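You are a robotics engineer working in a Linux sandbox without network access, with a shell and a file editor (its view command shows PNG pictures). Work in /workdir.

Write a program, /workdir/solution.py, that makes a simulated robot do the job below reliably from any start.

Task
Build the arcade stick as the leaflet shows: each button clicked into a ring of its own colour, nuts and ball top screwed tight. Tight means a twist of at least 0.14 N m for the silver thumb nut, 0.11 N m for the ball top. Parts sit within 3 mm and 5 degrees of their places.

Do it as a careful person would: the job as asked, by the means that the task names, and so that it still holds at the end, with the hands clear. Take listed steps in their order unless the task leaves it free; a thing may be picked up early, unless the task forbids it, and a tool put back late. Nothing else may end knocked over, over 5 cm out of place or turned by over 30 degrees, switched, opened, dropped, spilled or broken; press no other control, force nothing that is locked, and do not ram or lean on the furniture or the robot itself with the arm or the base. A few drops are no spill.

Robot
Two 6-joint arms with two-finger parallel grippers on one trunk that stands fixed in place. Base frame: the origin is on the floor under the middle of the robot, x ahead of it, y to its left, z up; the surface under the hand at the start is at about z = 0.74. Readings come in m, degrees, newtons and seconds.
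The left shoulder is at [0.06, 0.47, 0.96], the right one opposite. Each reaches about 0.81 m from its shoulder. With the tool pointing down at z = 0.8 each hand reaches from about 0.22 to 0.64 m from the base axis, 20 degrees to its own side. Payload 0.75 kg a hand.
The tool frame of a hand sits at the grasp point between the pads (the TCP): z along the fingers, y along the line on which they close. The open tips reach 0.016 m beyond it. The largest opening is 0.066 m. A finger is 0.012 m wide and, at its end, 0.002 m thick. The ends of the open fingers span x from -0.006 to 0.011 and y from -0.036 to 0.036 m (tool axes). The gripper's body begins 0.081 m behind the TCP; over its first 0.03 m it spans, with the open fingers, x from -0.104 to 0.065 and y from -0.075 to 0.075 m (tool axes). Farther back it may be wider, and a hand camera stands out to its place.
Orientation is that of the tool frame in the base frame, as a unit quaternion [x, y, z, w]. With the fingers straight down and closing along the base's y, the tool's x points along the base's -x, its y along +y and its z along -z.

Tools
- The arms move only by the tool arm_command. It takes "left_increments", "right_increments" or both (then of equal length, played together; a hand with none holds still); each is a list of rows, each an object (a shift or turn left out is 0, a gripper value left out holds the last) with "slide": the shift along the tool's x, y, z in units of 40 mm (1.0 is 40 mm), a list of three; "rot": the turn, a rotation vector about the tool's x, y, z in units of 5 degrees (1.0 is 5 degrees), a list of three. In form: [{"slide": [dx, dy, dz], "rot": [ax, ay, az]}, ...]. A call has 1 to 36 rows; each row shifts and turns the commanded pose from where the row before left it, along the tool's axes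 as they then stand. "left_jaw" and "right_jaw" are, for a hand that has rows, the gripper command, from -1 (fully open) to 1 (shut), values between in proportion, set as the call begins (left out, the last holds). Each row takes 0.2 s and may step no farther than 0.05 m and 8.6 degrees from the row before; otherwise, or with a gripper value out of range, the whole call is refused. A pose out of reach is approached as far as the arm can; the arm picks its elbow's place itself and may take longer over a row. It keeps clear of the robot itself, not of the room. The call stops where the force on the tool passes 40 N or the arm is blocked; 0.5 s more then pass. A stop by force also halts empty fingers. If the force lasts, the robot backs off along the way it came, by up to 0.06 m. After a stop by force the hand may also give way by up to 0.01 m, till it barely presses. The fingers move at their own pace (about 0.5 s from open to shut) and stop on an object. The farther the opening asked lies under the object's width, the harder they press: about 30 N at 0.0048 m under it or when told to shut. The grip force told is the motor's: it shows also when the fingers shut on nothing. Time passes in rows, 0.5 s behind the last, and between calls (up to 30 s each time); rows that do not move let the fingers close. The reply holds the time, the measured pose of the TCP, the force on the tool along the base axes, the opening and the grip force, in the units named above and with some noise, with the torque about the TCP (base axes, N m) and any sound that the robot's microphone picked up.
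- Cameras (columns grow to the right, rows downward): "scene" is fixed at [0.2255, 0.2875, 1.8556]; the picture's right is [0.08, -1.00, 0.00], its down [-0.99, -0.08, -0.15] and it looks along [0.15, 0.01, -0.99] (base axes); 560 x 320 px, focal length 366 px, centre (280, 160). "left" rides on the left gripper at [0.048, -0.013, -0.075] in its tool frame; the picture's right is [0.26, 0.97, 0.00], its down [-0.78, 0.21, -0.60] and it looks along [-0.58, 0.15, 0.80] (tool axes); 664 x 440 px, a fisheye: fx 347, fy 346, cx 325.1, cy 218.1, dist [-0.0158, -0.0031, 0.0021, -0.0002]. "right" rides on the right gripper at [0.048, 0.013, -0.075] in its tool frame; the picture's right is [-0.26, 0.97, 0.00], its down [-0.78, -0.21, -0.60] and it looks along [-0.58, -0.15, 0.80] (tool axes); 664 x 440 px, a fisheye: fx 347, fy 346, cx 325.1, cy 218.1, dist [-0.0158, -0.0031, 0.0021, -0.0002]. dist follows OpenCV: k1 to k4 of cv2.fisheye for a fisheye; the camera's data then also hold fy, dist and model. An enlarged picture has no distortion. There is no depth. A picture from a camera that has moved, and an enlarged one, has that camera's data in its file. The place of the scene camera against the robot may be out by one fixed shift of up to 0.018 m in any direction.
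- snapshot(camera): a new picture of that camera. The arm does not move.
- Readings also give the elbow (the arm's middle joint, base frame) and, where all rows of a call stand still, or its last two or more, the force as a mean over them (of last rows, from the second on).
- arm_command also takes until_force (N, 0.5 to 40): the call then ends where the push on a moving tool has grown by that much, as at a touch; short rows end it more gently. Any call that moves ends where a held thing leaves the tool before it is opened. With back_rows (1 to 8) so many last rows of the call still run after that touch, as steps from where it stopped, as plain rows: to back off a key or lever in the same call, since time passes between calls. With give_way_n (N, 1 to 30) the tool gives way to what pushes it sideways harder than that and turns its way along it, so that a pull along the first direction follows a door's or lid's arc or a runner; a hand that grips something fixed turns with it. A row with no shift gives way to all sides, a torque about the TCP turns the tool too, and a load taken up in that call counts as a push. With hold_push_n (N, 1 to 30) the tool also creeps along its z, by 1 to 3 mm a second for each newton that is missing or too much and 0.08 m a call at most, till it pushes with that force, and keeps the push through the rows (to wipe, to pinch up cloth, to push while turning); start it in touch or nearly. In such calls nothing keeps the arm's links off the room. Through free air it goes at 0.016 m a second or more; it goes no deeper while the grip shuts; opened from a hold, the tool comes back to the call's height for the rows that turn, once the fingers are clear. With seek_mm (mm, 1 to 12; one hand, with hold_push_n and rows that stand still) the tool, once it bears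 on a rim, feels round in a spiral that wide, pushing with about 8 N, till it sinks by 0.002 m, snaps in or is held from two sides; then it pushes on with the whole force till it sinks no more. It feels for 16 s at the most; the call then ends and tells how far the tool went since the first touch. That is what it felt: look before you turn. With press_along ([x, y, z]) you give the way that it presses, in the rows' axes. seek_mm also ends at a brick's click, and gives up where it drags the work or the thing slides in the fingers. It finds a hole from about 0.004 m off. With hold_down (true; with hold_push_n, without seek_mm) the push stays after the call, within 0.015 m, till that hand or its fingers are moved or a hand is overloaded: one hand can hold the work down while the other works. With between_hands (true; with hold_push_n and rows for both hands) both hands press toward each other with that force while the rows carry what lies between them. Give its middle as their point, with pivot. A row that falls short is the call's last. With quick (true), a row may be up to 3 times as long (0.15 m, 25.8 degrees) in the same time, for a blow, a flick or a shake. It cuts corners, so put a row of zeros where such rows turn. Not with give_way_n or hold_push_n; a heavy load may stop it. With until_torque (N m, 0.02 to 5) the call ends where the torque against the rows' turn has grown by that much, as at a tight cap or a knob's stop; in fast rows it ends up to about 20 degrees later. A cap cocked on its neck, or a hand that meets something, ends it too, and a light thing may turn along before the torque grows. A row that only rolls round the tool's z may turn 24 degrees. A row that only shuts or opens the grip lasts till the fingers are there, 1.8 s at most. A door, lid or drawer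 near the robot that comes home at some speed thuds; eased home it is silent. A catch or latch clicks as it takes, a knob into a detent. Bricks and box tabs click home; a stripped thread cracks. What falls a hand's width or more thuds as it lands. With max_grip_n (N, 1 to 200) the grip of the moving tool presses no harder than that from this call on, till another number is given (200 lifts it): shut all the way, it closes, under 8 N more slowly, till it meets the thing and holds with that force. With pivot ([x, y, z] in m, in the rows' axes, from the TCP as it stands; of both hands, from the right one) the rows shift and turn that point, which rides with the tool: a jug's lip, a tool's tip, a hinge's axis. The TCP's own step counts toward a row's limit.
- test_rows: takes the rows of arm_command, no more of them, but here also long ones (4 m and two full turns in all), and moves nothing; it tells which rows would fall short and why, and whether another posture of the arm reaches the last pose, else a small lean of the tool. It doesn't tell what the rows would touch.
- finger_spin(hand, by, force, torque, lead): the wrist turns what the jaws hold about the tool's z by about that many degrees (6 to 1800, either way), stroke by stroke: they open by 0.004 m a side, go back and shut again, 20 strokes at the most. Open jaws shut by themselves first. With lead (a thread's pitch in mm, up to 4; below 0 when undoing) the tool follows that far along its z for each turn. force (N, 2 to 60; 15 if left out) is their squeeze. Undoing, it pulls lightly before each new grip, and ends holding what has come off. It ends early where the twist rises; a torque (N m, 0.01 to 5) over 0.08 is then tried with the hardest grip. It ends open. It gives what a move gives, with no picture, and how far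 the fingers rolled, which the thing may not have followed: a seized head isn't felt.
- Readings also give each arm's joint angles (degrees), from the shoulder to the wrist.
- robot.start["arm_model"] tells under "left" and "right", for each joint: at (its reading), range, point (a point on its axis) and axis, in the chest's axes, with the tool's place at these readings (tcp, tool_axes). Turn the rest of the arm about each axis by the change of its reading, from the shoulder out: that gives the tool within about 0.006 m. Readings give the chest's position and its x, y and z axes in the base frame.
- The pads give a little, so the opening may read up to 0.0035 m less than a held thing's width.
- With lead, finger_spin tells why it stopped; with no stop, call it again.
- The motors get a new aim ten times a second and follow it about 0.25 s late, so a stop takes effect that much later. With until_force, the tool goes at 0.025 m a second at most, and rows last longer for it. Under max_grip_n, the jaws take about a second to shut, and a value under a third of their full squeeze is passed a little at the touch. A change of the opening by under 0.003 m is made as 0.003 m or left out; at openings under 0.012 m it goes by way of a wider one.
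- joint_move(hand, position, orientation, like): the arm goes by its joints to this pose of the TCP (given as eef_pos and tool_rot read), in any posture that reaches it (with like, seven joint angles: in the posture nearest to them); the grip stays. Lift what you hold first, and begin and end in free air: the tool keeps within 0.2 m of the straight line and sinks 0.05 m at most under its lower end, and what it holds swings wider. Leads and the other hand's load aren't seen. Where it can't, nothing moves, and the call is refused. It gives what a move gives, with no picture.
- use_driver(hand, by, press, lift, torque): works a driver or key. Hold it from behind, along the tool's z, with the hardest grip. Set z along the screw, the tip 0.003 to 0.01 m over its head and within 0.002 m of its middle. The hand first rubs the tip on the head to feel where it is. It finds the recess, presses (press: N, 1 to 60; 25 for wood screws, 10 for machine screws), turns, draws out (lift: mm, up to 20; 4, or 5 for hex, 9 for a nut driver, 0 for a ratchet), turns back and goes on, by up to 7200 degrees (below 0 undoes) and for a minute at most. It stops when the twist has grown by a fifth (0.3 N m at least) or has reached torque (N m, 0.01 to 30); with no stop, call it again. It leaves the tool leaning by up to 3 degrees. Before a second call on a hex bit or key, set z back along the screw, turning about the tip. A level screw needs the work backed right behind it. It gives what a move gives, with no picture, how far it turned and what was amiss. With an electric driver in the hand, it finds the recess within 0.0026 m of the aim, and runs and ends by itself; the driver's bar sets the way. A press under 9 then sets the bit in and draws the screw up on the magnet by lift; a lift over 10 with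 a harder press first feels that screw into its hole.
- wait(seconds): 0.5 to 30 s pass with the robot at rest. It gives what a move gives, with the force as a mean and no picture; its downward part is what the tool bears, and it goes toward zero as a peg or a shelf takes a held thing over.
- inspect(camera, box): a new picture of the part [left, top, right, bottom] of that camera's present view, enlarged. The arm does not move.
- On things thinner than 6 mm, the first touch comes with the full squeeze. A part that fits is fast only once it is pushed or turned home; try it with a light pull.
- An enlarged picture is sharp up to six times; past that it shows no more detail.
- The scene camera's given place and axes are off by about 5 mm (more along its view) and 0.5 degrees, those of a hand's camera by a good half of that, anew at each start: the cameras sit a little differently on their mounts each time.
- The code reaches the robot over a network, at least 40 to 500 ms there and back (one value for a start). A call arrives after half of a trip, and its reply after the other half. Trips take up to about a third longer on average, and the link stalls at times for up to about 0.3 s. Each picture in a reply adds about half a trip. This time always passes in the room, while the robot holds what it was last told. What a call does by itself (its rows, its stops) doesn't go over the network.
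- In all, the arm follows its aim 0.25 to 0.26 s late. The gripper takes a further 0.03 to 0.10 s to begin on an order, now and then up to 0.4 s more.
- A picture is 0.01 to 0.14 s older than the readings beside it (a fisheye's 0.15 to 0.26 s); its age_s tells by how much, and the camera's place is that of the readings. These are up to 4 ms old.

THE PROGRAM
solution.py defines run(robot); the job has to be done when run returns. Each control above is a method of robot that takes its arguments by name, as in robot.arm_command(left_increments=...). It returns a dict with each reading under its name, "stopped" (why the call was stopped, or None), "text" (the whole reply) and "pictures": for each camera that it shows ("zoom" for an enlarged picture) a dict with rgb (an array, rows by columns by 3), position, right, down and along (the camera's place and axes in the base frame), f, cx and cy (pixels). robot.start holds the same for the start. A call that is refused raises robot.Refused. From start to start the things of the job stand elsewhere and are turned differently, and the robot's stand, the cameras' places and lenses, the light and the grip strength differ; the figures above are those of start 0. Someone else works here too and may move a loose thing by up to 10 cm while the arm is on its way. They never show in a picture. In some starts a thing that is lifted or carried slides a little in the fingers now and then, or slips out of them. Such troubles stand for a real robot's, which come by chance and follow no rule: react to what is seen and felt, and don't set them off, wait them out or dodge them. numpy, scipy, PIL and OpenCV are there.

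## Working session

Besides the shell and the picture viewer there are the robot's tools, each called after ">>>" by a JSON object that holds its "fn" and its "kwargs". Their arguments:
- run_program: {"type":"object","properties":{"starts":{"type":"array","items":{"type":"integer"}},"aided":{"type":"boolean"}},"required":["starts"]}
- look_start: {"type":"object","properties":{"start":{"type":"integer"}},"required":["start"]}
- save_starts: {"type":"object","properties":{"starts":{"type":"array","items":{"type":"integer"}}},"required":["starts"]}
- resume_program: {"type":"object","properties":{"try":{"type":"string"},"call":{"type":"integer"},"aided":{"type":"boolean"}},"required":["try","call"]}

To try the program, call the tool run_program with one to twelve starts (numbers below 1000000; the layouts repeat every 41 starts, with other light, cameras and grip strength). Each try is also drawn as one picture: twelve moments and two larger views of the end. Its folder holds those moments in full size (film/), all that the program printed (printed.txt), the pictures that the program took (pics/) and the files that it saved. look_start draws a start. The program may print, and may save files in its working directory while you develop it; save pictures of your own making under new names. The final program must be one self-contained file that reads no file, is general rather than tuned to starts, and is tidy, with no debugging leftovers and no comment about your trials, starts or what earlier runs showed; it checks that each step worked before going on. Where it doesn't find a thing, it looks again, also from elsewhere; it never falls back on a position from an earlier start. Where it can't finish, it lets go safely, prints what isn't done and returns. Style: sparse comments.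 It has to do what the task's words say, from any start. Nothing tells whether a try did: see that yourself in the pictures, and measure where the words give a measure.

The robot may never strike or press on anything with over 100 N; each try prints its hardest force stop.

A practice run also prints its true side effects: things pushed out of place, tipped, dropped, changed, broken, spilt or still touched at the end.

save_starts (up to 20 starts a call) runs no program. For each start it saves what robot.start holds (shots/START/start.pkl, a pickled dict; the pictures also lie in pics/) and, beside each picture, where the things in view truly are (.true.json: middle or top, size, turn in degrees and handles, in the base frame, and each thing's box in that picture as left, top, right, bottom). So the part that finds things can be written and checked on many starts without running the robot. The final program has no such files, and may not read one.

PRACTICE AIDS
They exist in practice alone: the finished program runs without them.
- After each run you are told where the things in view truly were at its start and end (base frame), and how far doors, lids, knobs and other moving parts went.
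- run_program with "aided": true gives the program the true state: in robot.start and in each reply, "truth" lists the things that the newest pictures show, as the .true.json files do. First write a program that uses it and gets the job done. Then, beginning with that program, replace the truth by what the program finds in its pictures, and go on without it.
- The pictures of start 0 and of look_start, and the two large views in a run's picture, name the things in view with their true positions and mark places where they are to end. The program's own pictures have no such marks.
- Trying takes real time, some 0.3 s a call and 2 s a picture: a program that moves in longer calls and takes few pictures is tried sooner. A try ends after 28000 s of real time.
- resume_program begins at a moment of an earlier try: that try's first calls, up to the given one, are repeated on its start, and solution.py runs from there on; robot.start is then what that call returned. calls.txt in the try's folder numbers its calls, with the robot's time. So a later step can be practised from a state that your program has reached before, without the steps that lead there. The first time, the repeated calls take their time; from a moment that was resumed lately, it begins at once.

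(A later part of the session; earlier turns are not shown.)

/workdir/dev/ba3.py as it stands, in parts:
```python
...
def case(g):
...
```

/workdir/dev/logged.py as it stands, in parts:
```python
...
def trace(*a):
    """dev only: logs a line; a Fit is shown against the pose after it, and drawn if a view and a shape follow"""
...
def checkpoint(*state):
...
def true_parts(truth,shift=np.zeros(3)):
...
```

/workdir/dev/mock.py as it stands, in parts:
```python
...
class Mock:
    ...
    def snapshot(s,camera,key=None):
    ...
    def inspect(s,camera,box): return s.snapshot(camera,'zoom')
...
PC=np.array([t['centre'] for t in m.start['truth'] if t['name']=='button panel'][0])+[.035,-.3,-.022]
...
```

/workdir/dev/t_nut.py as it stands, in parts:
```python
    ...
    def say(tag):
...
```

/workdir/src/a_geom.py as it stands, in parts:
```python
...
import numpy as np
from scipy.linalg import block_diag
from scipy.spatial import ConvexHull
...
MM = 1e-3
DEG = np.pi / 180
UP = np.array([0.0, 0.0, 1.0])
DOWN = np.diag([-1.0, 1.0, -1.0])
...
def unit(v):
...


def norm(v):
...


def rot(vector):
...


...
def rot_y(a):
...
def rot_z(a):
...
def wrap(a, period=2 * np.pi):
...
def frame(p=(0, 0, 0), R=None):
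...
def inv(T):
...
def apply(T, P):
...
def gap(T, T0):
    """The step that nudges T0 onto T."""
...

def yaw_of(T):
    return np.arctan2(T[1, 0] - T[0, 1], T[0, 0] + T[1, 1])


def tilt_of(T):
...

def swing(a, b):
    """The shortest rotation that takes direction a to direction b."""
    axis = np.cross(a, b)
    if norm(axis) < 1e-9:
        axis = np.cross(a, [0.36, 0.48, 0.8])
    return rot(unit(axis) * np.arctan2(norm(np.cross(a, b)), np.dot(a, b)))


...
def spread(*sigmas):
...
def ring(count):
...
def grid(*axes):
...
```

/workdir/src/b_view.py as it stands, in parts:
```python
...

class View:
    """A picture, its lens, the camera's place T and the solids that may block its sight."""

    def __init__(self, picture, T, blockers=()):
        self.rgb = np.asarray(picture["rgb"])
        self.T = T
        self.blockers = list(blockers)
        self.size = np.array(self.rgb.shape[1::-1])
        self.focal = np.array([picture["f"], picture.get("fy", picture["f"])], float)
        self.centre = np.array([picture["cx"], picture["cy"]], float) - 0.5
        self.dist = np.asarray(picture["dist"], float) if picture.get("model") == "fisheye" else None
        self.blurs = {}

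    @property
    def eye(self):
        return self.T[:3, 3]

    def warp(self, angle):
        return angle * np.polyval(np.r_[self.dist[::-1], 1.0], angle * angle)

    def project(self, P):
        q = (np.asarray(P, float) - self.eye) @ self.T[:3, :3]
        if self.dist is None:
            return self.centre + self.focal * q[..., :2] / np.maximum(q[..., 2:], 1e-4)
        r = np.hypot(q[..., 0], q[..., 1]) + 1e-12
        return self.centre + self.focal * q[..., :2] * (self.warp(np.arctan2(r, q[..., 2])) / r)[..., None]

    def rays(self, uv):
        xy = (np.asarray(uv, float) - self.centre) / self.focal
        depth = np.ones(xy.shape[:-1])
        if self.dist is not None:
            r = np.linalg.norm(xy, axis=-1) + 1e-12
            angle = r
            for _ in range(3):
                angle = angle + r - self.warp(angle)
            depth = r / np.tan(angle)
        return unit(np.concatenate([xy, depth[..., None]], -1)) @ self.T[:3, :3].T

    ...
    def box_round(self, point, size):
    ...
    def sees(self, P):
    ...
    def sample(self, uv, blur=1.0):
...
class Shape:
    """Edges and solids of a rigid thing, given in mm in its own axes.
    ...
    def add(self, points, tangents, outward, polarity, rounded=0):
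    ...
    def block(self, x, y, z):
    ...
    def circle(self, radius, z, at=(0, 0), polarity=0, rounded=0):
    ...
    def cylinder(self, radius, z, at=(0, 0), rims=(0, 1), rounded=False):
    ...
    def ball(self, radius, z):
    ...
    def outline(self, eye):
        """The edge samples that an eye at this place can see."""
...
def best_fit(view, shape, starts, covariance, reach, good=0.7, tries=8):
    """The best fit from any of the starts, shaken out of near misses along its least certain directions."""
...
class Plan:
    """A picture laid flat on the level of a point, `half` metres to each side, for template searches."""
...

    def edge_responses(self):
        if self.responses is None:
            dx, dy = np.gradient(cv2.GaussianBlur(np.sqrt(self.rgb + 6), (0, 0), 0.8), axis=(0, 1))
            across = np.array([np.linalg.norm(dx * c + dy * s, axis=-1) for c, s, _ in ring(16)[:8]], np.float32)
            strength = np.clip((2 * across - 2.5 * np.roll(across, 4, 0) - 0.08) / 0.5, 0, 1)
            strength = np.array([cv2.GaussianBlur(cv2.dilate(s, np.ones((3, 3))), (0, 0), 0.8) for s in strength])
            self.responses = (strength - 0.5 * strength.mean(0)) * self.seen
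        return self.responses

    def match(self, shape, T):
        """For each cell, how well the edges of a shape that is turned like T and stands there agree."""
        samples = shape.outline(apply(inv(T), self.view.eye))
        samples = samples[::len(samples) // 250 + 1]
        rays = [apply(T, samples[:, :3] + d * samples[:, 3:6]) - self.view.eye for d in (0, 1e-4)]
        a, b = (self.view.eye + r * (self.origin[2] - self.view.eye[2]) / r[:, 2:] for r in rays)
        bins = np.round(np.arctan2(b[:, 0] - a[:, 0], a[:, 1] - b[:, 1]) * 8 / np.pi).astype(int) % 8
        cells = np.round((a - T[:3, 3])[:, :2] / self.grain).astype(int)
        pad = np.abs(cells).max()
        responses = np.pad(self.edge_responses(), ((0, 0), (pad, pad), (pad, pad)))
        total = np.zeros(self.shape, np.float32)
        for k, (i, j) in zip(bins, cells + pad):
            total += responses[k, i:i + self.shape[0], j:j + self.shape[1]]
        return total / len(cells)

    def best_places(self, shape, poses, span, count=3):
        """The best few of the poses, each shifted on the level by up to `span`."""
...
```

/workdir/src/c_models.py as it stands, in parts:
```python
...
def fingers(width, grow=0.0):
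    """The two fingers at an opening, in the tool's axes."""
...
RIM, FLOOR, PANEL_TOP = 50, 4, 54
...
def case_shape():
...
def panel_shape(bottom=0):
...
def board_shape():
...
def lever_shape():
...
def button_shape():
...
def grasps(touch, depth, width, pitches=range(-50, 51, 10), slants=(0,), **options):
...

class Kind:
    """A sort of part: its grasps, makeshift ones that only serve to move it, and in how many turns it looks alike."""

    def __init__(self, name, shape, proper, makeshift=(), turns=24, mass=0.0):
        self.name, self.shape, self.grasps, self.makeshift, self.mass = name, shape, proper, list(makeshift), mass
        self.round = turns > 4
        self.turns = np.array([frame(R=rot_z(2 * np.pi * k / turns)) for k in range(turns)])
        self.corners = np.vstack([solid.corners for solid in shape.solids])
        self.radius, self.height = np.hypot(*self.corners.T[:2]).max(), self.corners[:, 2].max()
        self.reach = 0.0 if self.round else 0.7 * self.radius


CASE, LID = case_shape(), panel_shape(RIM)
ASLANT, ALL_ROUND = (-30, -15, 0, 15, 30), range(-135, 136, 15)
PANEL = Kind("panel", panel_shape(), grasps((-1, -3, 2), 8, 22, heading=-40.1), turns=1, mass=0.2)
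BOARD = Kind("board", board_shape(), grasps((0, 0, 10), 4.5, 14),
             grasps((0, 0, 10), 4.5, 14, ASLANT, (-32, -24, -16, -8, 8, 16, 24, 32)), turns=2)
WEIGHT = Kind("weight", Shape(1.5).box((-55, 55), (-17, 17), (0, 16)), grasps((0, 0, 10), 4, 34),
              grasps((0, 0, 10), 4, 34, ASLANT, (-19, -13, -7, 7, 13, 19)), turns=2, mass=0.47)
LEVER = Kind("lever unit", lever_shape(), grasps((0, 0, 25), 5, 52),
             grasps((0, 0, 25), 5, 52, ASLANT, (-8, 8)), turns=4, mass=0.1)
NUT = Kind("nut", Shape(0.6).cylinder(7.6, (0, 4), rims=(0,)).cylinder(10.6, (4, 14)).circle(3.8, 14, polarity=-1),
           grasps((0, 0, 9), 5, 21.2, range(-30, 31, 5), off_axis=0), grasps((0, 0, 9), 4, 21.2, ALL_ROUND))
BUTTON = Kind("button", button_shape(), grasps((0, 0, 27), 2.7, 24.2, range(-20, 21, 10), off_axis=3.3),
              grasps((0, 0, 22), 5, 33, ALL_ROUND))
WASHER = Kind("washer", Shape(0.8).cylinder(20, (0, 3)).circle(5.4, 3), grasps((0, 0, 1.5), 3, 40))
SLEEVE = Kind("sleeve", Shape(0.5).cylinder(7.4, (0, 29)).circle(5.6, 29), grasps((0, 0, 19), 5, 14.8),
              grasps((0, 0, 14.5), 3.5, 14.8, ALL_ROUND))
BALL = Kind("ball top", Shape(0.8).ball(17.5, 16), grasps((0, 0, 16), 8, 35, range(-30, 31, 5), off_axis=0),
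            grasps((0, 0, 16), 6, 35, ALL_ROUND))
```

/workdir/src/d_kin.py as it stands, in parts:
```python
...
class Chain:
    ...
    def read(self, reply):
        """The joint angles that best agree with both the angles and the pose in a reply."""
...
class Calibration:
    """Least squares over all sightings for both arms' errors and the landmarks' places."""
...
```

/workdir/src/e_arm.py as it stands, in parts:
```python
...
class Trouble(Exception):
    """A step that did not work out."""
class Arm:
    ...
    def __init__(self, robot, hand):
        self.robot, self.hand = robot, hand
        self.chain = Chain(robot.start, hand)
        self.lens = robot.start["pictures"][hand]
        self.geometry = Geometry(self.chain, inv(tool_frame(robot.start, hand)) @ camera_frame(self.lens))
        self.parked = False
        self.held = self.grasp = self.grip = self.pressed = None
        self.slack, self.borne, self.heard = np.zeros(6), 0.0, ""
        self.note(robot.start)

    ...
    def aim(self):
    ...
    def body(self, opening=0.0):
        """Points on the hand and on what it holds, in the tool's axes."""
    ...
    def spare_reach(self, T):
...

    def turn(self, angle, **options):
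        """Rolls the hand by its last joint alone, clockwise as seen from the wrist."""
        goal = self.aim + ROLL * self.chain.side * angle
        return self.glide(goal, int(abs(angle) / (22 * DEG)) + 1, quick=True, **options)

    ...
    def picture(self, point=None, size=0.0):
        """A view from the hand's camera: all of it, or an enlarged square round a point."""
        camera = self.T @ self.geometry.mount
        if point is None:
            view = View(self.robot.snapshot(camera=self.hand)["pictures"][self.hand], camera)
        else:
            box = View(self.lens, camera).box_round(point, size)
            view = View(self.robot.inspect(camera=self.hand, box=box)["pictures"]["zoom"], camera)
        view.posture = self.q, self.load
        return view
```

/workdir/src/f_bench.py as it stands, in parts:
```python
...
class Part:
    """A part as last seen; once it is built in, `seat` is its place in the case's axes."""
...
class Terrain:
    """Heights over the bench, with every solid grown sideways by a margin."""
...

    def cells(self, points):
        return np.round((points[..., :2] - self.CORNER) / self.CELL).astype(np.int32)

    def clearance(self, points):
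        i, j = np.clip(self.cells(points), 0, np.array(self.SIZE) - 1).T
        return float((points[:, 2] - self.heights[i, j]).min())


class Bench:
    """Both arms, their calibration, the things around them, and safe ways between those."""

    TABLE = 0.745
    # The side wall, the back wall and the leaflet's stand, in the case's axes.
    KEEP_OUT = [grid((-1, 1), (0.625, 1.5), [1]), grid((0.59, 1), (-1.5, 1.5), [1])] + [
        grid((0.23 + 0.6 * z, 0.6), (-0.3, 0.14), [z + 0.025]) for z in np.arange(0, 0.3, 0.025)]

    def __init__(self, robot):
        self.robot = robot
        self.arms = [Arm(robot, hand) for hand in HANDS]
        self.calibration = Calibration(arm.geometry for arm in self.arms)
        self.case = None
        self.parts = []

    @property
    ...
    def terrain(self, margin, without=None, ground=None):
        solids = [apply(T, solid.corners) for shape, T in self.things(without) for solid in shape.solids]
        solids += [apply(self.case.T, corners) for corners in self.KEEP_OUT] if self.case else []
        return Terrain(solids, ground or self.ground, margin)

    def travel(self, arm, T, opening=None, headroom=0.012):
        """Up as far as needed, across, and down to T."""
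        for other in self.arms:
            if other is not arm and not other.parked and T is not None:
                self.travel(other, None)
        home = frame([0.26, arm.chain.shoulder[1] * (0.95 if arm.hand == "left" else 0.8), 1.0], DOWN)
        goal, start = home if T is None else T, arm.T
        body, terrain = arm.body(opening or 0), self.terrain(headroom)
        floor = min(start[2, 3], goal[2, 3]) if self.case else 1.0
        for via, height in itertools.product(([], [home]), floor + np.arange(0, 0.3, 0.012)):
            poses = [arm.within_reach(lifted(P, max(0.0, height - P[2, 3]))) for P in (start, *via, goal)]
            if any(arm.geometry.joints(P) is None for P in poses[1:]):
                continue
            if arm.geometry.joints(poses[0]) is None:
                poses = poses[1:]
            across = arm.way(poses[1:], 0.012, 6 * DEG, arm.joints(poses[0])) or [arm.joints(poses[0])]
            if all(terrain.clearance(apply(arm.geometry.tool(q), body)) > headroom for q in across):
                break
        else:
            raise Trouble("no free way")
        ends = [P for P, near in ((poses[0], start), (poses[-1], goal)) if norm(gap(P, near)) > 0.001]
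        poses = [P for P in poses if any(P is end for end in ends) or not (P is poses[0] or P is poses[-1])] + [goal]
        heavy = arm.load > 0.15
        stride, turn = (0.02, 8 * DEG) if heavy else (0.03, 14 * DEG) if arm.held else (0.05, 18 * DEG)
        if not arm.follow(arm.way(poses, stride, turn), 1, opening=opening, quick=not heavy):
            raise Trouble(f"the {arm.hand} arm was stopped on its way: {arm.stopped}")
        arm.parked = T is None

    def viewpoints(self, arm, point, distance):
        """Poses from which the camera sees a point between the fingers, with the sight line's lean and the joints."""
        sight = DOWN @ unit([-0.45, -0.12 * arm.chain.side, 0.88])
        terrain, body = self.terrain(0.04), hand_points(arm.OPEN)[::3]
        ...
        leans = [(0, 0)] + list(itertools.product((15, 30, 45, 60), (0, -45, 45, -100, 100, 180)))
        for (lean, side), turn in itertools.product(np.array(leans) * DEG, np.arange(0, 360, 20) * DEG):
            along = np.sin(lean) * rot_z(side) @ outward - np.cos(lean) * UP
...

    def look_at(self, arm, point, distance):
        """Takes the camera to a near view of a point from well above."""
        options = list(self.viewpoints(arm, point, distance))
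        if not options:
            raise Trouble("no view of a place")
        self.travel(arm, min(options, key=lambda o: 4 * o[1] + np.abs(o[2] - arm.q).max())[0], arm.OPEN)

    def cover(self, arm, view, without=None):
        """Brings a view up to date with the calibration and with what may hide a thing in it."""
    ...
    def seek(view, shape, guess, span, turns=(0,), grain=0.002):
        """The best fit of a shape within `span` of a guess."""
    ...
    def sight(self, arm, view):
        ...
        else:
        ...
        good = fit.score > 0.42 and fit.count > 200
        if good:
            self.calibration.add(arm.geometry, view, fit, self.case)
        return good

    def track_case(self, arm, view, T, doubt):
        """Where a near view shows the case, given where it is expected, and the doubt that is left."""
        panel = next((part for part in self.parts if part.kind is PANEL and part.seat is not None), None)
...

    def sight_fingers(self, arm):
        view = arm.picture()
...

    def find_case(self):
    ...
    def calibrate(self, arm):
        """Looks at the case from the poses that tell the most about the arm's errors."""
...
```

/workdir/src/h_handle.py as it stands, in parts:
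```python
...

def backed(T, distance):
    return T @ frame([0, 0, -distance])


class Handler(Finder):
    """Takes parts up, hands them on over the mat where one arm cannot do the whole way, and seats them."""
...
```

```bash
cd /workdir; cp -r src /tmp/src_020; python3 - <<'E'
def sub(p,a,b,n=1):
    s=open(p).read(); assert s.count(a)>=1,(p,a); open(p,'w').write(s.replace(a,b) if n==0 else s.replace(a,b,n))
sub('src/a_geom.py','from scipy.linalg','from scipy import ndimage\nfrom scipy.linalg')
sub('src/b_view.py','''class View:''','''HUES = {"red": 0, "orange": -42, "yellow": -80, "green": -155, "blue": 130}
GREY_ON_MAT = np.array([0.2, -0.11])


def tint(rgb):
    """The logarithms of red and of blue over green, which shadows hardly change."""
    logs = np.log(rgb + 8.0)
    return logs[..., ::2] - logs[..., 1:2]


def colour_name(tints):
    """The colour of a patch, from its tints against the mat's; None for black, grey and white."""
    tints = tints - GREY_ON_MAT
    vivid = tints[np.linalg.norm(tints, axis=1) > 0.42]
    if len(vivid) > 0.3 * len(tints):
        red, blue = np.median(vivid, 0)
        return min(HUES, key=lambda name: abs(wrap(np.arctan2(blue, red) - HUES[name] * DEG)))


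class View:''')
sub('src/b_view.py','''    def edge_responses(self):''','''    def flatten(self, P):
        """Where points seem to lie on the level."""
        rays = P - self.view.eye
        return self.view.eye + rays * (self.origin[2] - self.view.eye[2]) / np.minimum(rays[:, 2:], -0.01)

    def silhouette(self, shape, T):
        mask = np.zeros(self.shape, np.uint8)
        for solid in shape.solids:
            cells = (self.flatten(apply(T, solid.corners)) - self.origin)[:, 1::-1] / self.grain
            cv2.fillConvexPoly(mask, cv2.convexHull(np.round(cells).astype(np.int32)), 1)
        return mask > 0

    def edge_responses(self):''')
sub('src/b_view.py','''        rays = [apply(T, samples[:, :3] + d * samples[:, 3:6]) - self.view.eye for d in (0, 1e-4)]
        a, b = (self.view.eye + r * (self.origin[2] - self.view.eye[2]) / r[:, 2:] for r in rays)
''','''        a, b = (self.flatten(apply(T, samples[:, :3] + d * samples[:, 3:6])) for d in (0, 1e-4))
''')
sub('src/b_view.py','''        pad = np.abs(cells).max()
        responses = np.pad(self.edge_responses(), ((0, 0), (pad, pad), (pad, pad)))
        total = np.zeros(self.shape, np.float32)
        for k, (i, j) in zip(bins, cells + pad):
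            total += responses[k, i:i + self.shape[0], j:j + self.shape[1]]
        return total / len(cells)
''','''        responses, total = self.edge_responses(), np.zeros(self.shape, np.float32)
        rows, columns = self.shape
        for k, (i, j) in zip(bins.tolist(), np.clip(cells, (-rows, -columns), self.shape).tolist()):
            total[max(-i, 0):rows - max(i, 0), max(-j, 0):columns - max(j, 0)] += (
                responses[k, max(i, 0):rows + min(i, 0), max(j, 0):columns + min(j, 0)])
        return total / len(cells)
''')
s=open('src/c_models.py').read(); s=s[:s.index('class Kind:')]+'''class Kind:
    """A sort of part: its colours (None for grey), its grasps, makeshift ones that only serve to move it, in how many
    turns it looks alike, and the tilts in degrees at which it may have come to rest."""

    def __init__(self, name, shape, proper, makeshift=(), colours=(None,), turns=24, tilts=(), mass=0.0):
        self.name, self.shape, self.grasps, self.makeshift = name, shape, proper, list(makeshift)
        self.colours, self.tilts, self.mass, self.round = colours, tilts, mass, turns > 4
        self.turns = np.array([frame(R=rot_z(2 * np.pi * k / turns)) for k in range(turns)])
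        self.corners = np.vstack([solid.corners for solid in shape.solids])
        self.radius, self.height = np.hypot(*self.corners.T[:2]).max(), self.corners[:, 2].max()
        self.girth = self.corners[:, :2].max(0).min()
        self.reach = 0.0 if self.round else 0.7 * self.radius

    def resting(self, spot, R):
        """Its pose when it is turned by R and lies on a spot."""
        middle = R @ UP * min(self.height / 2, 0.016)
        return frame(spot - [*middle[:2], (self.corners @ R[2]).min()], R)


CASE, LID = case_shape(), panel_shape(RIM)
CASE_BLOCK = Shape().block((-82, 82), (-132, 132), (0, PANEL_TOP))
ASLANT, ALL_ROUND, STEEP = (-30, -15, 0, 15, 30), range(-135, 136, 15), range(-30, 31, 5)
PANEL = Kind("panel", panel_shape(), grasps((-1, -3, 2), 8, 22, heading=-40.1), turns=1, mass=0.2)
BOARD = Kind("board", board_shape(), grasps((0, 0, 10), 4.5, 14),
             grasps((0, 0, 10), 4.5, 14, ASLANT, (-32, -24, -16, -8, 8, 16, 24, 32)), ["green"], 2, [13])
WEIGHT = Kind("weight", Shape(1.5).box((-55, 55), (-17, 17), (0, 16)), grasps((0, 0, 10), 4, 34),
              grasps((0, 0, 10), 4, 34, ASLANT, (-19, -13, -7, 7, 13, 19)), turns=2, tilts=[8], mass=0.47)
LEVER = Kind("lever unit", lever_shape(), grasps((0, 0, 23), 6, 52),
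             grasps((0, 0, 25), 5, 52, ASLANT, (-8, 8)) + grasps((0, 0, 18), 8, 52, ALL_ROUND),
             turns=4, tilts=[10, 90], mass=0.1)
NUT = Kind("nut", Shape(0.6).cylinder(7.6, (0, 4), rims=(0,)).cylinder(10.6, (4, 14)).circle(3.8, 14, polarity=-1),
           grasps((0, 0, 9), 5, 21.2, STEEP, off_axis=0), grasps((0, 0, 9), 4, 21.2, ALL_ROUND),
           tilts=[20, 50, 70, 90, 130, 180])
BUTTON = Kind("button", button_shape(), grasps((0, 0, 21.7), 6, 33), grasps((0, 0, 21.7), 6, 33, ALL_ROUND),
              ["red", "yellow", "green", "blue"], tilts=[18, 50, 84, 115, 180])
WASHER = Kind("washer", Shape(0.8).cylinder(20, (0, 3)).circle(5.4, 3),
              grasps((0, 0, 1.5), 4.5, 40) + grasps((0, 0, 1.5), 1, 40, (-5, 0, 5)), tilts=[15])
SLEEVE = Kind("sleeve", Shape(0.5).cylinder(7.4, (0, 29)).circle(5.6, 29), grasps((0, 0, 19), 6, 14.8),
              grasps((0, 0, 14.5), 3.5, 14.8, ALL_ROUND), ["orange"], tilts=[70, 90])
BALL = Kind("ball top", Shape(0.8).ball(17.5, 16), grasps((0, 0, 16), 8, 35, off_axis=1.5), colours=["red"])
COUNTS = {PANEL: 1, BOARD: 1, WEIGHT: 1, LEVER: 1, NUT: 4, BUTTON: 8, WASHER: 1, SLEEVE: 1, BALL: 1}
'''
open('src/c_models.py','w').write(s)

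p='src/e_arm.py'
sub(p,'''        self.slack, self.borne, self.heard = np.zeros(6), 0.0, ""
''','''        self.slack, self.borne, self.heard, self.mat_tints = np.zeros(6), 0.0, "", []
''')
sub(p,'''    def turn(self, angle, **options):
        """Rolls the hand by its last joint alone, clockwise as seen from the wrist."""
''','''    @property
    def roll(self):
        """The last joint's angle, clockwise as seen from the wrist."""
        return self.chain.side * self.aim[5]

    def stance(self, point, spare):
        """The most upright way in which the tool gets to a point."""
        outward = point - self.chain.shoulder
        for lean in np.arange(0, 50, 1.5) * DEG:
            R = rot_z(np.arctan2(outward[1], outward[0])) @ rot_y(-lean) @ DOWN
            if self.spare_reach(backed(frame(point, R), 0.01)) > spare:
                break
        return R

    def turn(self, angle, **options):
        """Rolls the hand by its last joint alone."""
''')
sub(p,'''        if point is None:
            view = View(self.robot.snapshot(camera=self.hand)["pictures"][self.hand], camera)
        else:
            box = View(self.lens, camera).box_round(point, size)
            view = View(self.robot.inspect(camera=self.hand, box=box)["pictures"]["zoom"], camera)
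        view.posture = self.q, self.load
        return view''','''        if point is None:
            reply = self.robot.snapshot(camera=self.hand)
        else:
            reply = self.robot.inspect(camera=self.hand, box=View(self.lens, camera).box_round(point, size))
        self.heard += reply.get("heard") or ""
        view = View(reply["pictures"][self.hand if point is None else "zoom"], camera)
        view.posture = self.q, self.load
        return view

    def tints(self, rgb):
        """Tints in this hand's pictures, against the mat's."""
        return tint(rgb) - np.median(self.mat_tints, 0)''')
sub('src/a_geom.py','''def yaw_of(T):''','''def backed(T, distance):
    return T @ frame([0, 0, -distance])


def yaw_of(T):''')
sub('src/a_geom.py','''def swing(a, b):''','''def lean_of(tool):
    return np.pi - tilt_of(tool)


def swing(a, b):''')

p='src/f_bench.py'
sub(p,'''    def cells(self, points):
        return np.round((points[..., :2] - self.CORNER) / self.CELL).astype(np.int32)

    def clearance(self, points):
        i, j = np.clip(self.cells(points), 0, np.array(self.SIZE) - 1).T
        return float((points[:, 2] - self.heights[i, j]).min())
''','''    @classmethod
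    def cells(cls, points):
        return np.round((points[..., :2] - cls.CORNER) / cls.CELL).astype(np.int32)

    @classmethod
    def index(cls, points):
        return tuple(np.moveaxis(np.clip(cls.cells(points), 0, np.array(cls.SIZE) - 1), -1, 0))

    def clearance(self, points):
        return float((points[:, 2] - self.heights[self.index(points)]).min())
''')
sub(p,'''    TABLE = 0.745
''','''    TABLE, MAT = 0.745, 0.008
    TRUNK = grid((-0.2, 0.152), (-0.55, 0.55), [1.2])
''')
sub(p,'''        self.case = None
        self.parts = []
''','''        self.case = self.site = None
        self.parts = []
''')
sub(p,'''        solids += [apply(self.case.T, corners) for corners in self.KEEP_OUT] if self.case else []
        return Terrain(solids, ground or self.ground, margin)''','''        solids += [apply(self.site, corners) for corners in self.KEEP_OUT] if self.case else []
        return Terrain(solids + [self.TRUNK], ground or self.ground, margin)''')
sub(p,'''        home = frame([0.26, arm.chain''','''        home = frame([0.275, arm.chain''')
sub(p,'''        body, terrain = arm.body(opening or 0), self.terrain(headroom)
''','''        body, terrain = arm.body(opening or 0), self.terrain(headroom)
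        if norm(gap(goal, start)[:2]) > 0.03:
            terrain.heights = np.maximum(terrain.heights, self.ground + 0.033)
''')
sub(p,'''        if good:
            self.calibration.add(arm.geometry, view, fit, self.case)
''','''        if good:
            self.calibration.add(arm.geometry, view, fit, self.case)
            self.site = self.case.T
            beside = apply(fit.T, grid((-0.125, -0.11, 0.11), np.linspace(-0.13, 0.13, 9), [0]))
            arm.mat_tints += list(tint(view.sample(view.project(beside[view.sees(beside)]), 2)))
''')
sub(p,'''                self.calibration.add(arm.geometry, view, fit, self.case)
                return''','''                self.calibration.add(arm.geometry, view, fit, self.case)
                self.site = self.case.T
                return''')
a=open(p).read(); i=a.index('    def track_case('); j=a.index('    def sight_fingers')
a=a[:i]+'''    def track_case(self, arm, view, T=None, doubt=None, span=0.015):
        """Where a view shows the case, given where it is expected, and the doubt that is left."""
        T = self.case.T if T is None else T
        doubt = spread(1.5 * MM, 1.5 * MM, 1.2 * MM, 0.2 * DEG, 0.2 * DEG, 0.4 * DEG) if doubt is None else doubt
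        panel = next((part for part in self.parts if part.kind is PANEL and part.seat is not None), None)
        shape = LID if panel else CASE
        fit = best_fit(self.cover(arm, view, panel or self.case), shape, [T], doubt, 0.004, 0.55)
        if fit.count > 60 and fit.score < 0.42:
            turns = np.arange(-4, 4.1, 2 * min(1, 0.015 / span)) * DEG * span / 0.015
            fit = max(fit, self.seek(view, shape, T, span, turns), key=lambda fit: fit.score)
        trace('track', arm.hand, '', fit, T, view, shape)
        if fit.count > 150 and fit.score < 0.3:
            raise Trouble("the case is not where it was")
        if fit.count < 60 or fit.score < 0.42:
            return T, doubt
        self.case.T = frame([*fit.T[:2, 3], self.case.T[2, 3]], rot_z(yaw_of(fit.T)))
        for part in self.parts:
            part.T = part.T if part.seat is None else self.case.T @ part.seat
        return fit.T, np.linalg.inv(np.linalg.inv(doubt) + fit.information) + 2 * Calibration.FLOOR

'''+a[j:]
a=a.replace('''        if not options:
            raise Trouble("no view of a place")
        self.travel(arm, min(options, key=lambda o: 4 * o[1] + np.abs(o[2] - arm.q).max())[0], arm.OPEN)
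''','''        if options:
            self.travel(arm, min(options, key=lambda o: 4 * o[1] + np.abs(o[2] - arm.q).max())[0], arm.OPEN)
        return bool(options)

    def nearer_arm(self, point):
        return min(self.arms, key=lambda arm: norm(point - arm.chain.shoulder))
''')
a=a.replace('''        for (lean, side), turn in itertools.product(np.array(leans) * DEG, np.arange(0, 360, 20) * DEG):''','''        for (lean, side), turn in itertools.product(np.array(leans) * DEG, np.arange(0, 360, 20) * DEG):''')
open(p,'w').write(a)
E
cat > src/g_find.py <<'E'


# ---------------------------------------------------------------- finding the parts

def grown(mask, cells):
    return ndimage.binary_dilation(mask, iterations=cells)


class Finder(Bench):
    """Finds the loose parts, keeps their list up to date, and maps the heights of the bare mat and table."""

    def __init__(self, robot):
        super().__init__(robot)
        self.levels = np.full(Terrain.SIZE, np.nan)
        self.strangers = []

    def loose(self, kind=None, colour=None):
        held = [arm.held for arm in self.arms]
        return [part for part in self.parts if part.seat is None and part not in held
                and kind in (None, part.kind) and colour in (None, part.colour)]

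    def missing(self):
        return [kind for kind, count in COUNTS.items() if sum(part.kind is kind for part in self.parts) < count]

    def on_bench(self, points):
        x, y, _ = np.moveaxis(apply(inv(self.site), points), -1, 0)
        return (x > -0.2) & (x < np.where((y > -0.31) & (y < 0.15), 0.228, 0.37)) & (np.abs(y) < 0.6)

    def level_at(self, spot):
        """The height of the bare ground that is nearest to a spot."""
        for radius in np.arange(0.01, 0.08, 0.004):
            levels = self.levels[Terrain.index(spot + radius * ring(24))]
            if np.isfinite(levels).sum() > 12:
                return np.nanmedian(levels)
        return self.ground

    def notice(self, arm):
        """Takes a picture, forgets parts that are gone from it and adds those that are new; the view."""
        view = self.cover(arm, arm.picture())
        loose = [part for part in self.loose() if part.kind is not PANEL]
        view.blockers = [(fingers(arm.width, 1.5), arm.T), (CASE_BLOCK, self.case.T)] + [
            (part.kind.shape, part.T) for part in self.parts if part not in loose]
        height = view.eye[2] - self.ground
        plan = Plan(view, view.eye - UP * (height - 0.008), 1.2 * height, 0.0015)
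        seen = plan.seen & self.on_bench(plan.points) & (unit(view.eye - plan.points)[..., 2] > 0.62)
        red, blue = np.moveaxis(arm.tints(plan.rgb), -1, 0)
        odd = ndimage.binary_fill_holes(((red > 0.105) | (red < -0.22) | (blue > 0.17)) & seen)
        self.map_ground(plan, seen, odd, blue < -0.14)
        known = np.zeros_like(odd)
        for part in loose:
            patch = plan.silhouette(part.kind.shape, part.T)
            if patch.sum() > 40 and seen[patch].mean() > 0.6 and odd[patch & seen].mean() < 0.4:
                trace('gone', part.kind.name, part.middle)
                self.parts.remove(part)
            else:
                known |= patch
        self.sort_out(arm, plan, seen, odd & ~grown(known, 3))
        return view

    def map_ground(self, plan, seen, odd, table):
        light = np.clip(40 * np.log(plan.rgb.sum(-1) + 24), 0, 255).astype(np.uint8)
        busy = grown(odd | (light < cv2.medianBlur(light, 15) - 12), 1)
        self.levels[Terrain.index(plan.points[seen])] = np.where(busy, np.nan, self.ground - self.MAT * table)[seen]

    def sort_out(self, arm, plan, seen, odd):
        """Goes through the patches that no known part accounts for, the thickest first."""
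        for _ in range(30):
            depth = ndimage.distance_transform_edt(odd) * plan.grain
            girth, peak = depth.max(), np.unravel_index(depth.argmax(), depth.shape)
            if girth < 0.0055:
                return
            cores = ndimage.label(depth > 0.7 * girth)[0]
            core = cores == cores[peak]
            patch = (ndimage.distance_transform_edt(~core) * plan.grain < girth) & odd
            spot, odd = plan.points[core].mean(0), odd & ~grown(patch, 2)
            colour = colour_name(arm.tints(plan.rgb[patch]))
            kinds = [kind for kind in COUNTS if colour in kind.colours and 0.62 < girth / kind.girth < 1.6]
            dark = plan.rgb[patch].mean() < 0.5 * np.median(plan.rgb[grown(patch, 8) & ~patch].mean(-1))
            kinds = [kind for kind in kinds if not (kind is NUT and dark)]
            hidden = 1 - seen[grown(patch, 2) & ~patch].mean()
            tries = sum(norm(spot - other) < 0.01 for other in self.strangers)
            if not kinds or hidden > (0.9 if PANEL in kinds else 0.25) or tries > 1:
                continue
            spot[2] = self.level_at(spot)
            part = self.find_panel(arm, plan.view, spot) if PANEL in kinds else self.identify(arm, kinds, colour, spot)
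            trace('patch', spot.round(3), 'girth %.1f' % (girth * 1e3), colour, 'dark' * int(dark), 'hidden %.2f' % hidden, '->', part and part.kind.name)
            if part is None:
                self.strangers.append(plan.points[core].mean(0))
                continue
            self.parts = [other for other in self.parts if other not in self.loose(part.kind)
                          or COUNTS[part.kind] > 1 and norm(other.middle - part.middle) > 1.5 * part.kind.girth] + [part]
            odd &= ~grown(plan.silhouette(part.kind.shape, part.T), 3)

    def find_panel(self, arm, view, spot):
        if PANEL in self.missing():
            guess = frame([*spot[:2], self.ground + 0.02])
            fit = self.seek(self.cover(arm, view), PANEL.shape, guess, 0.11, np.arange(0, 360, 5) * DEG, 0.003)
            trace('panel', '', '', fit, guess, view, PANEL.shape)
            if fit.score > 0.5 and fit.count > 350:
                return Part(PANEL, frame(fit.T[:3, 3], rot_z(yaw_of(fit.T))) if tilt_of(fit.T) < 3 * DEG else fit.T)

    def identify(self, arm, kinds, colour, spot, span=0.016):
        """The part that a closer look at a spot shows, if it is of one of the kinds."""
        extent = max(max(kind.radius, kind.height / 2) for kind in kinds)
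        view = self.cover(arm, arm.picture(spot + 0.01 * UP, 2 * (extent + span)))
        fits = [(self.fit_resting(view, kind, spot, span), kind) for kind in kinds]
        for fit, kind in fits: trace('  ident', kind.name, 'tilt %.0f' % (tilt_of(fit.T) / DEG), fit, frame(spot, fit.T[:3, :3]), view, kind.shape)
        fit, kind = max(fits, key=lambda item: (item[0].score - 0.3) * item[0].count * item[1].shape.pitch)
        if fit.score > 0.42 and fit.count > 0.6 * len(kind.shape.outline(apply(inv(fit.T), view.eye))):
            return Part(kind, fit.T, colour)

    @staticmethod
    def fit_resting(view, kind, spot, span):
        """The best fit of a part that stands or lies within `span` of a spot."""
        plan = Plan(view, spot + 0.01 * UP, span + 1.3 * max(kind.radius, kind.height), max(0.0008, kind.radius / 35))
        spins = [0] if kind.round else np.arange(0, 360 / len(kind.turns), 6) * DEG
        upright = [rot_z(spin) for spin in spins]
        headings = np.arange(0, 360, 20 if kind.round else 8) * DEG
        tipped = [rot_z(heading) @ rot([tilt * DEG, 0, 0]) for tilt in kind.tilts
                  for heading in headings[:1 if tilt == 180 else None]]
        fits = []
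        for turns, slant in ((upright, 0.5 * DEG), (tipped, 10 * DEG))[:1 + bool(tipped)]:
            poses = [kind.resting(spot, R) for R in turns]
            doubt = spread(0.005, 0.005, 0.006, slant, slant, 10 * DEG)
            starts = plan.best_places(kind.shape, poses, span, 3 + len(turns) // 30) or poses[:1]
            fits.append(best_fit(view, kind.shape, starts, doubt, 0.0035, 0.55, 3))
        return max(fits, key=lambda fit: fit.score - 0.07 * (fit is not fits[0]))

    def survey(self, enough, near):
        """Looks over the bench, from a point outward and then once more from other places, till it has seen enough."""
        for distance, shift in ((0.3, 0.0), (0.23, 0.02)):
            spots = apply(self.site, grid(np.arange(-0.18, 0.36, 0.04) + shift, np.arange(-0.56, 0.57, 0.04), [0]))
            spots, self.strangers = spots[self.on_bench(spots)], []
            while not enough():
                spots = spots[self.terrain(0.002).heights[Terrain.index(spots)] < self.ground + 0.02]
                if not len(spots):
                    break
                apart = np.linalg.norm(spots[:, None] - spots, axis=-1)
                x, y, _ = np.abs(apply(inv(self.site), spots)).T
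                worth = (apart < 0.35 * distance) @ np.where((x < 0.2) & (y < 0.46), 1, 0.15)
                best = np.argmax(np.log(worth) - np.linalg.norm(spots - near, axis=1) / 0.2)
                near, done = spots[best], apart[best] < 0.045
                arm = self.nearer_arm(near)
                if self.look_at(arm, near, distance):
                    view = self.notice(arm)
                    clear = np.mean([view.sees(spots + 0.035 * side) for side in ring(8)], 0) > 0.7
                    done |= clear & view.sees(spots) & (unit(view.eye - spots)[:, 2] > 0.72)
                trace('survey', arm.hand, apply(inv(self.site), near).round(2), 'left', (~done).sum(), [k.name for k in self.missing()])
                spots = spots[~done]

    def measure(self, arm, part, span=0.012):
        """Fits a part anew from where the camera stands."""
        kind = part.kind
        view = self.cover(arm, arm.picture(part.middle, 2 * (max(kind.radius, kind.height / 2) + span)), part)
        turns = (0,) if kind.round else np.arange(-6, 7, 3) * DEG
        plan = Plan(view, part.middle, kind.radius + span + kind.height, max(0.0005, kind.radius / 60))
        poses = [frame(part.T[:3, 3], rot_z(turn) @ part.T[:3, :3]) for turn in turns]
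        slant = 0.5 * DEG if tilt_of(part.T) < 3 * DEG else 5 * DEG
        doubt = spread(0.004, 0.004, 0.003, slant, slant, 5 * DEG)
        fit = best_fit(view, kind.shape, plan.best_places(kind.shape, poses, span) or [part.T], doubt, 0.0025, 0.55)
        trace('locate', kind.name, '', fit, part.T, view, kind.shape)
        return fit
E
cat > dev/t_survey2.py <<'E'
def compare(b,truth):
    PP=np.array([t['centre'] for t in LOG.start['truth'] if t['name']=='button panel'][0]); PC=PP+[.035,-.300,0]; PC[2]=.750; shift=b.site[:3,3]-PC; trace('shift',shift*1e3)
    T=true_parts(truth,shift)
    for p in b.parts:
        t=min((t for t in T if t.kind is p.kind),key=lambda t:norm(t.middle-p.middle),default=None); d=t and (p.middle-t.middle)*1e3
        trace('PART',p.kind.name,p.colour,'tilt %.0f'%(tilt_of(p.T)/DEG),'z %.1f'%((apply(p.T,p.kind.corners)[:,2].min()-b.ground)*1e3),*((d.round(1),t.colour,t.tilt) if t and norm(d)<30 else (p.middle.round(3),'no truth')))
def test(robot):
    b=Finder(robot); b.find_case()
    for arm in b.arms[::-1]: b.calibrate(arm)
    checkpoint(b)
    b.survey(lambda:not b.missing(),apply(b.site,[0,.3,0])); checkpoint(b)
    for arm in b.arms: b.travel(arm,None)
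    robot.snapshot(camera='scene'); compare(b,robot.truth); robot.say('missing',[k.name for k in b.missing()])
E
mv src/h_handle.py src/i_build.py /tmp/; dev/build.sh dev/t_survey2.py; mv /tmp/h_handle.py /tmp/i_build.py src/; sed -i '/^_take=/,/^Handler.sink/s/^/if "Handler" in globals(): /' dev/mock.py; sed -i 's/^if "Handler" in globals(): def take/def take/' dev/mock.py; time timeout 250 python3 dev/mock.py 2; cut -c1-150 /tmp/log.txt | grep -v "sight\|fingers" | head -40
```

```text
1504 solution.py
missing ['panel', 'board', 'lever unit', 'washer', 'ball top']
real 34 s, sim 208 s
   3    4s rough 0.90/300 [ 0. 58.  5.  0.  0.  0.] pic3
   4    4s case 0.90/300 [ 0. 58.  5.  0.  0.  0.] pic4
  38   43s checkpoint 38
  41   45s   ident button tilt 0 0.90/300 [0. 0. 0. 0. 0. 0.] pic41
  41   45s patch [0.561 0.804 0.747] girth 18.0 blue hidden 0.01 -> button
  42   45s   ident button tilt 0 0.90/300 [0. 0. 0. 0. 0. 0.] pic42
  42   45s   ident ball top tilt 0 0.90/300 [0.  0.  1.2 0.  0.  0. ] pic42
  42   45s patch [0.539 0.743 0.747] girth 16.2 red hidden 0.00 -> button
  43   45s   ident sleeve tilt 0 0.90/300 [0. 0. 0. 0. 0. 0.] pic43
  43   45s patch [0.606 0.858 0.747] girth 9.1 orange hidden 0.11 -> sleeve
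  43   45s survey left [-0.02  0.28  0.  ] left 317 ['panel', 'board', 'weight', 'lever unit', 'nut', 'button', 'washer', 'ball top']
  46   47s   ident button tilt 0 0.90/300 [0. 0. 0. 0. 0. 0.] pic46
  46   47s patch [0.606 0.496 0.747] girth 18.1 blue hidden 0.00 -> button
  47   47s   ident button tilt 0 0.90/300 [0. 0. 0. 0. 0. 0.] pic47
  47   47s   ident ball top tilt 0 0.90/300 [0.  0.  1.2 0.  0.  0. ] pic47
  47   47s patch [0.55  0.464 0.747] girth 16.2 red hidden 0.00 -> button
  48   47s   ident sleeve tilt 0 0.90/300 [0. 0. 0. 0. 0. 0.] pic48
  48   47s patch [0.675 0.508 0.747] girth 9.6 orange hidden 0.10 -> sleeve
  48   47s survey left [-0.1   0.12  0.  ] left 292 ['panel', 'board', 'weight', 'lever unit', 'nut', 'button', 'washer', 'ball top']
  51   49s   ident button tilt 0 0.90/300 [0. 0. 0. 0. 0. 0.] pic51
  51   49s   ident ball top tilt 0 0.90/300 [0.  0.  1.2 0.  0.  0. ] pic51
  51   49s patch [0.63  0.384 0.747] girth 16.2 red hidden 0.00 -> button
  51   49s survey left [-0.02  0.04  0.  ] left 273 ['panel', 'board', 'weight', 'lever unit', 'nut', 'button', 'washer', 'ball top']
  54   50s   ident weight tilt 0 0.90/300 [0. 0. 0. 0. 0. 0.] pic54
  54   50s   ident nut tilt 0 0.90/300 [0. 0. 0. 0. 0. 0.] pic54
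  54   50s patch [0.28  0.086 0.747] girth 12.0 None hidden 0.00 -> weight
  54   50s survey left [0.02 0.   0.  ] left 258 ['panel', 'board', 'lever unit', 'nut', 'button', 'washer', 'ball top']
  56   52s gone weight [0.2802 0.0856 0.7554]
  57   52s   ident button tilt 0 0.90/300 [0. 0. 0. 0. 0. 0.] pic57
  57   52s   ident ball top tilt 0 0.90/300 [0.  0.  1.2 0.  0.  0. ] pic57
  57   52s patch [0.639 0.188 0.747] girth 15.7 red hidden 0.00 -> button
  57   52s survey left [-0.02 -0.08  0.  ] left 242 ['panel', 'board', 'weight', 'lever unit', 'nut', 'button', 'washer', 'ball top']
  59   54s gone button [0.5499 0.464  0.7621]
  59   54s survey left [ 0.02 -0.12  0.  ] left 224 ['panel', 'board', 'weight', 'lever unit', 'nut', 'button', 'washer', 'ball top']
  62   59s panel 0.90/300 [  0.   0.   0.   0.   0. 180.] pic62
  62   59s patch [0.311 0.096 0.747] girth 68.3 None hidden 0.70 -> None
  63   59s   ident button tilt 0 0.90/300 [0. 0. 0. 0. 0. 0.] pic63
  63   59s   ident ball top tilt 0 0.90/300 [0.  0.  1.2 0.  0.  0. ] pic63
  63   59s patch [0.633 0.036 0.747] girth 18.1 red hidden 0.00 -> button
  64   59s   ident board tilt 0 0.90/300 [0. 0. 0. 0. 0. 0.] pic64
real	0m34.325s
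user	0m34.260s
sys	0m0.252s
```

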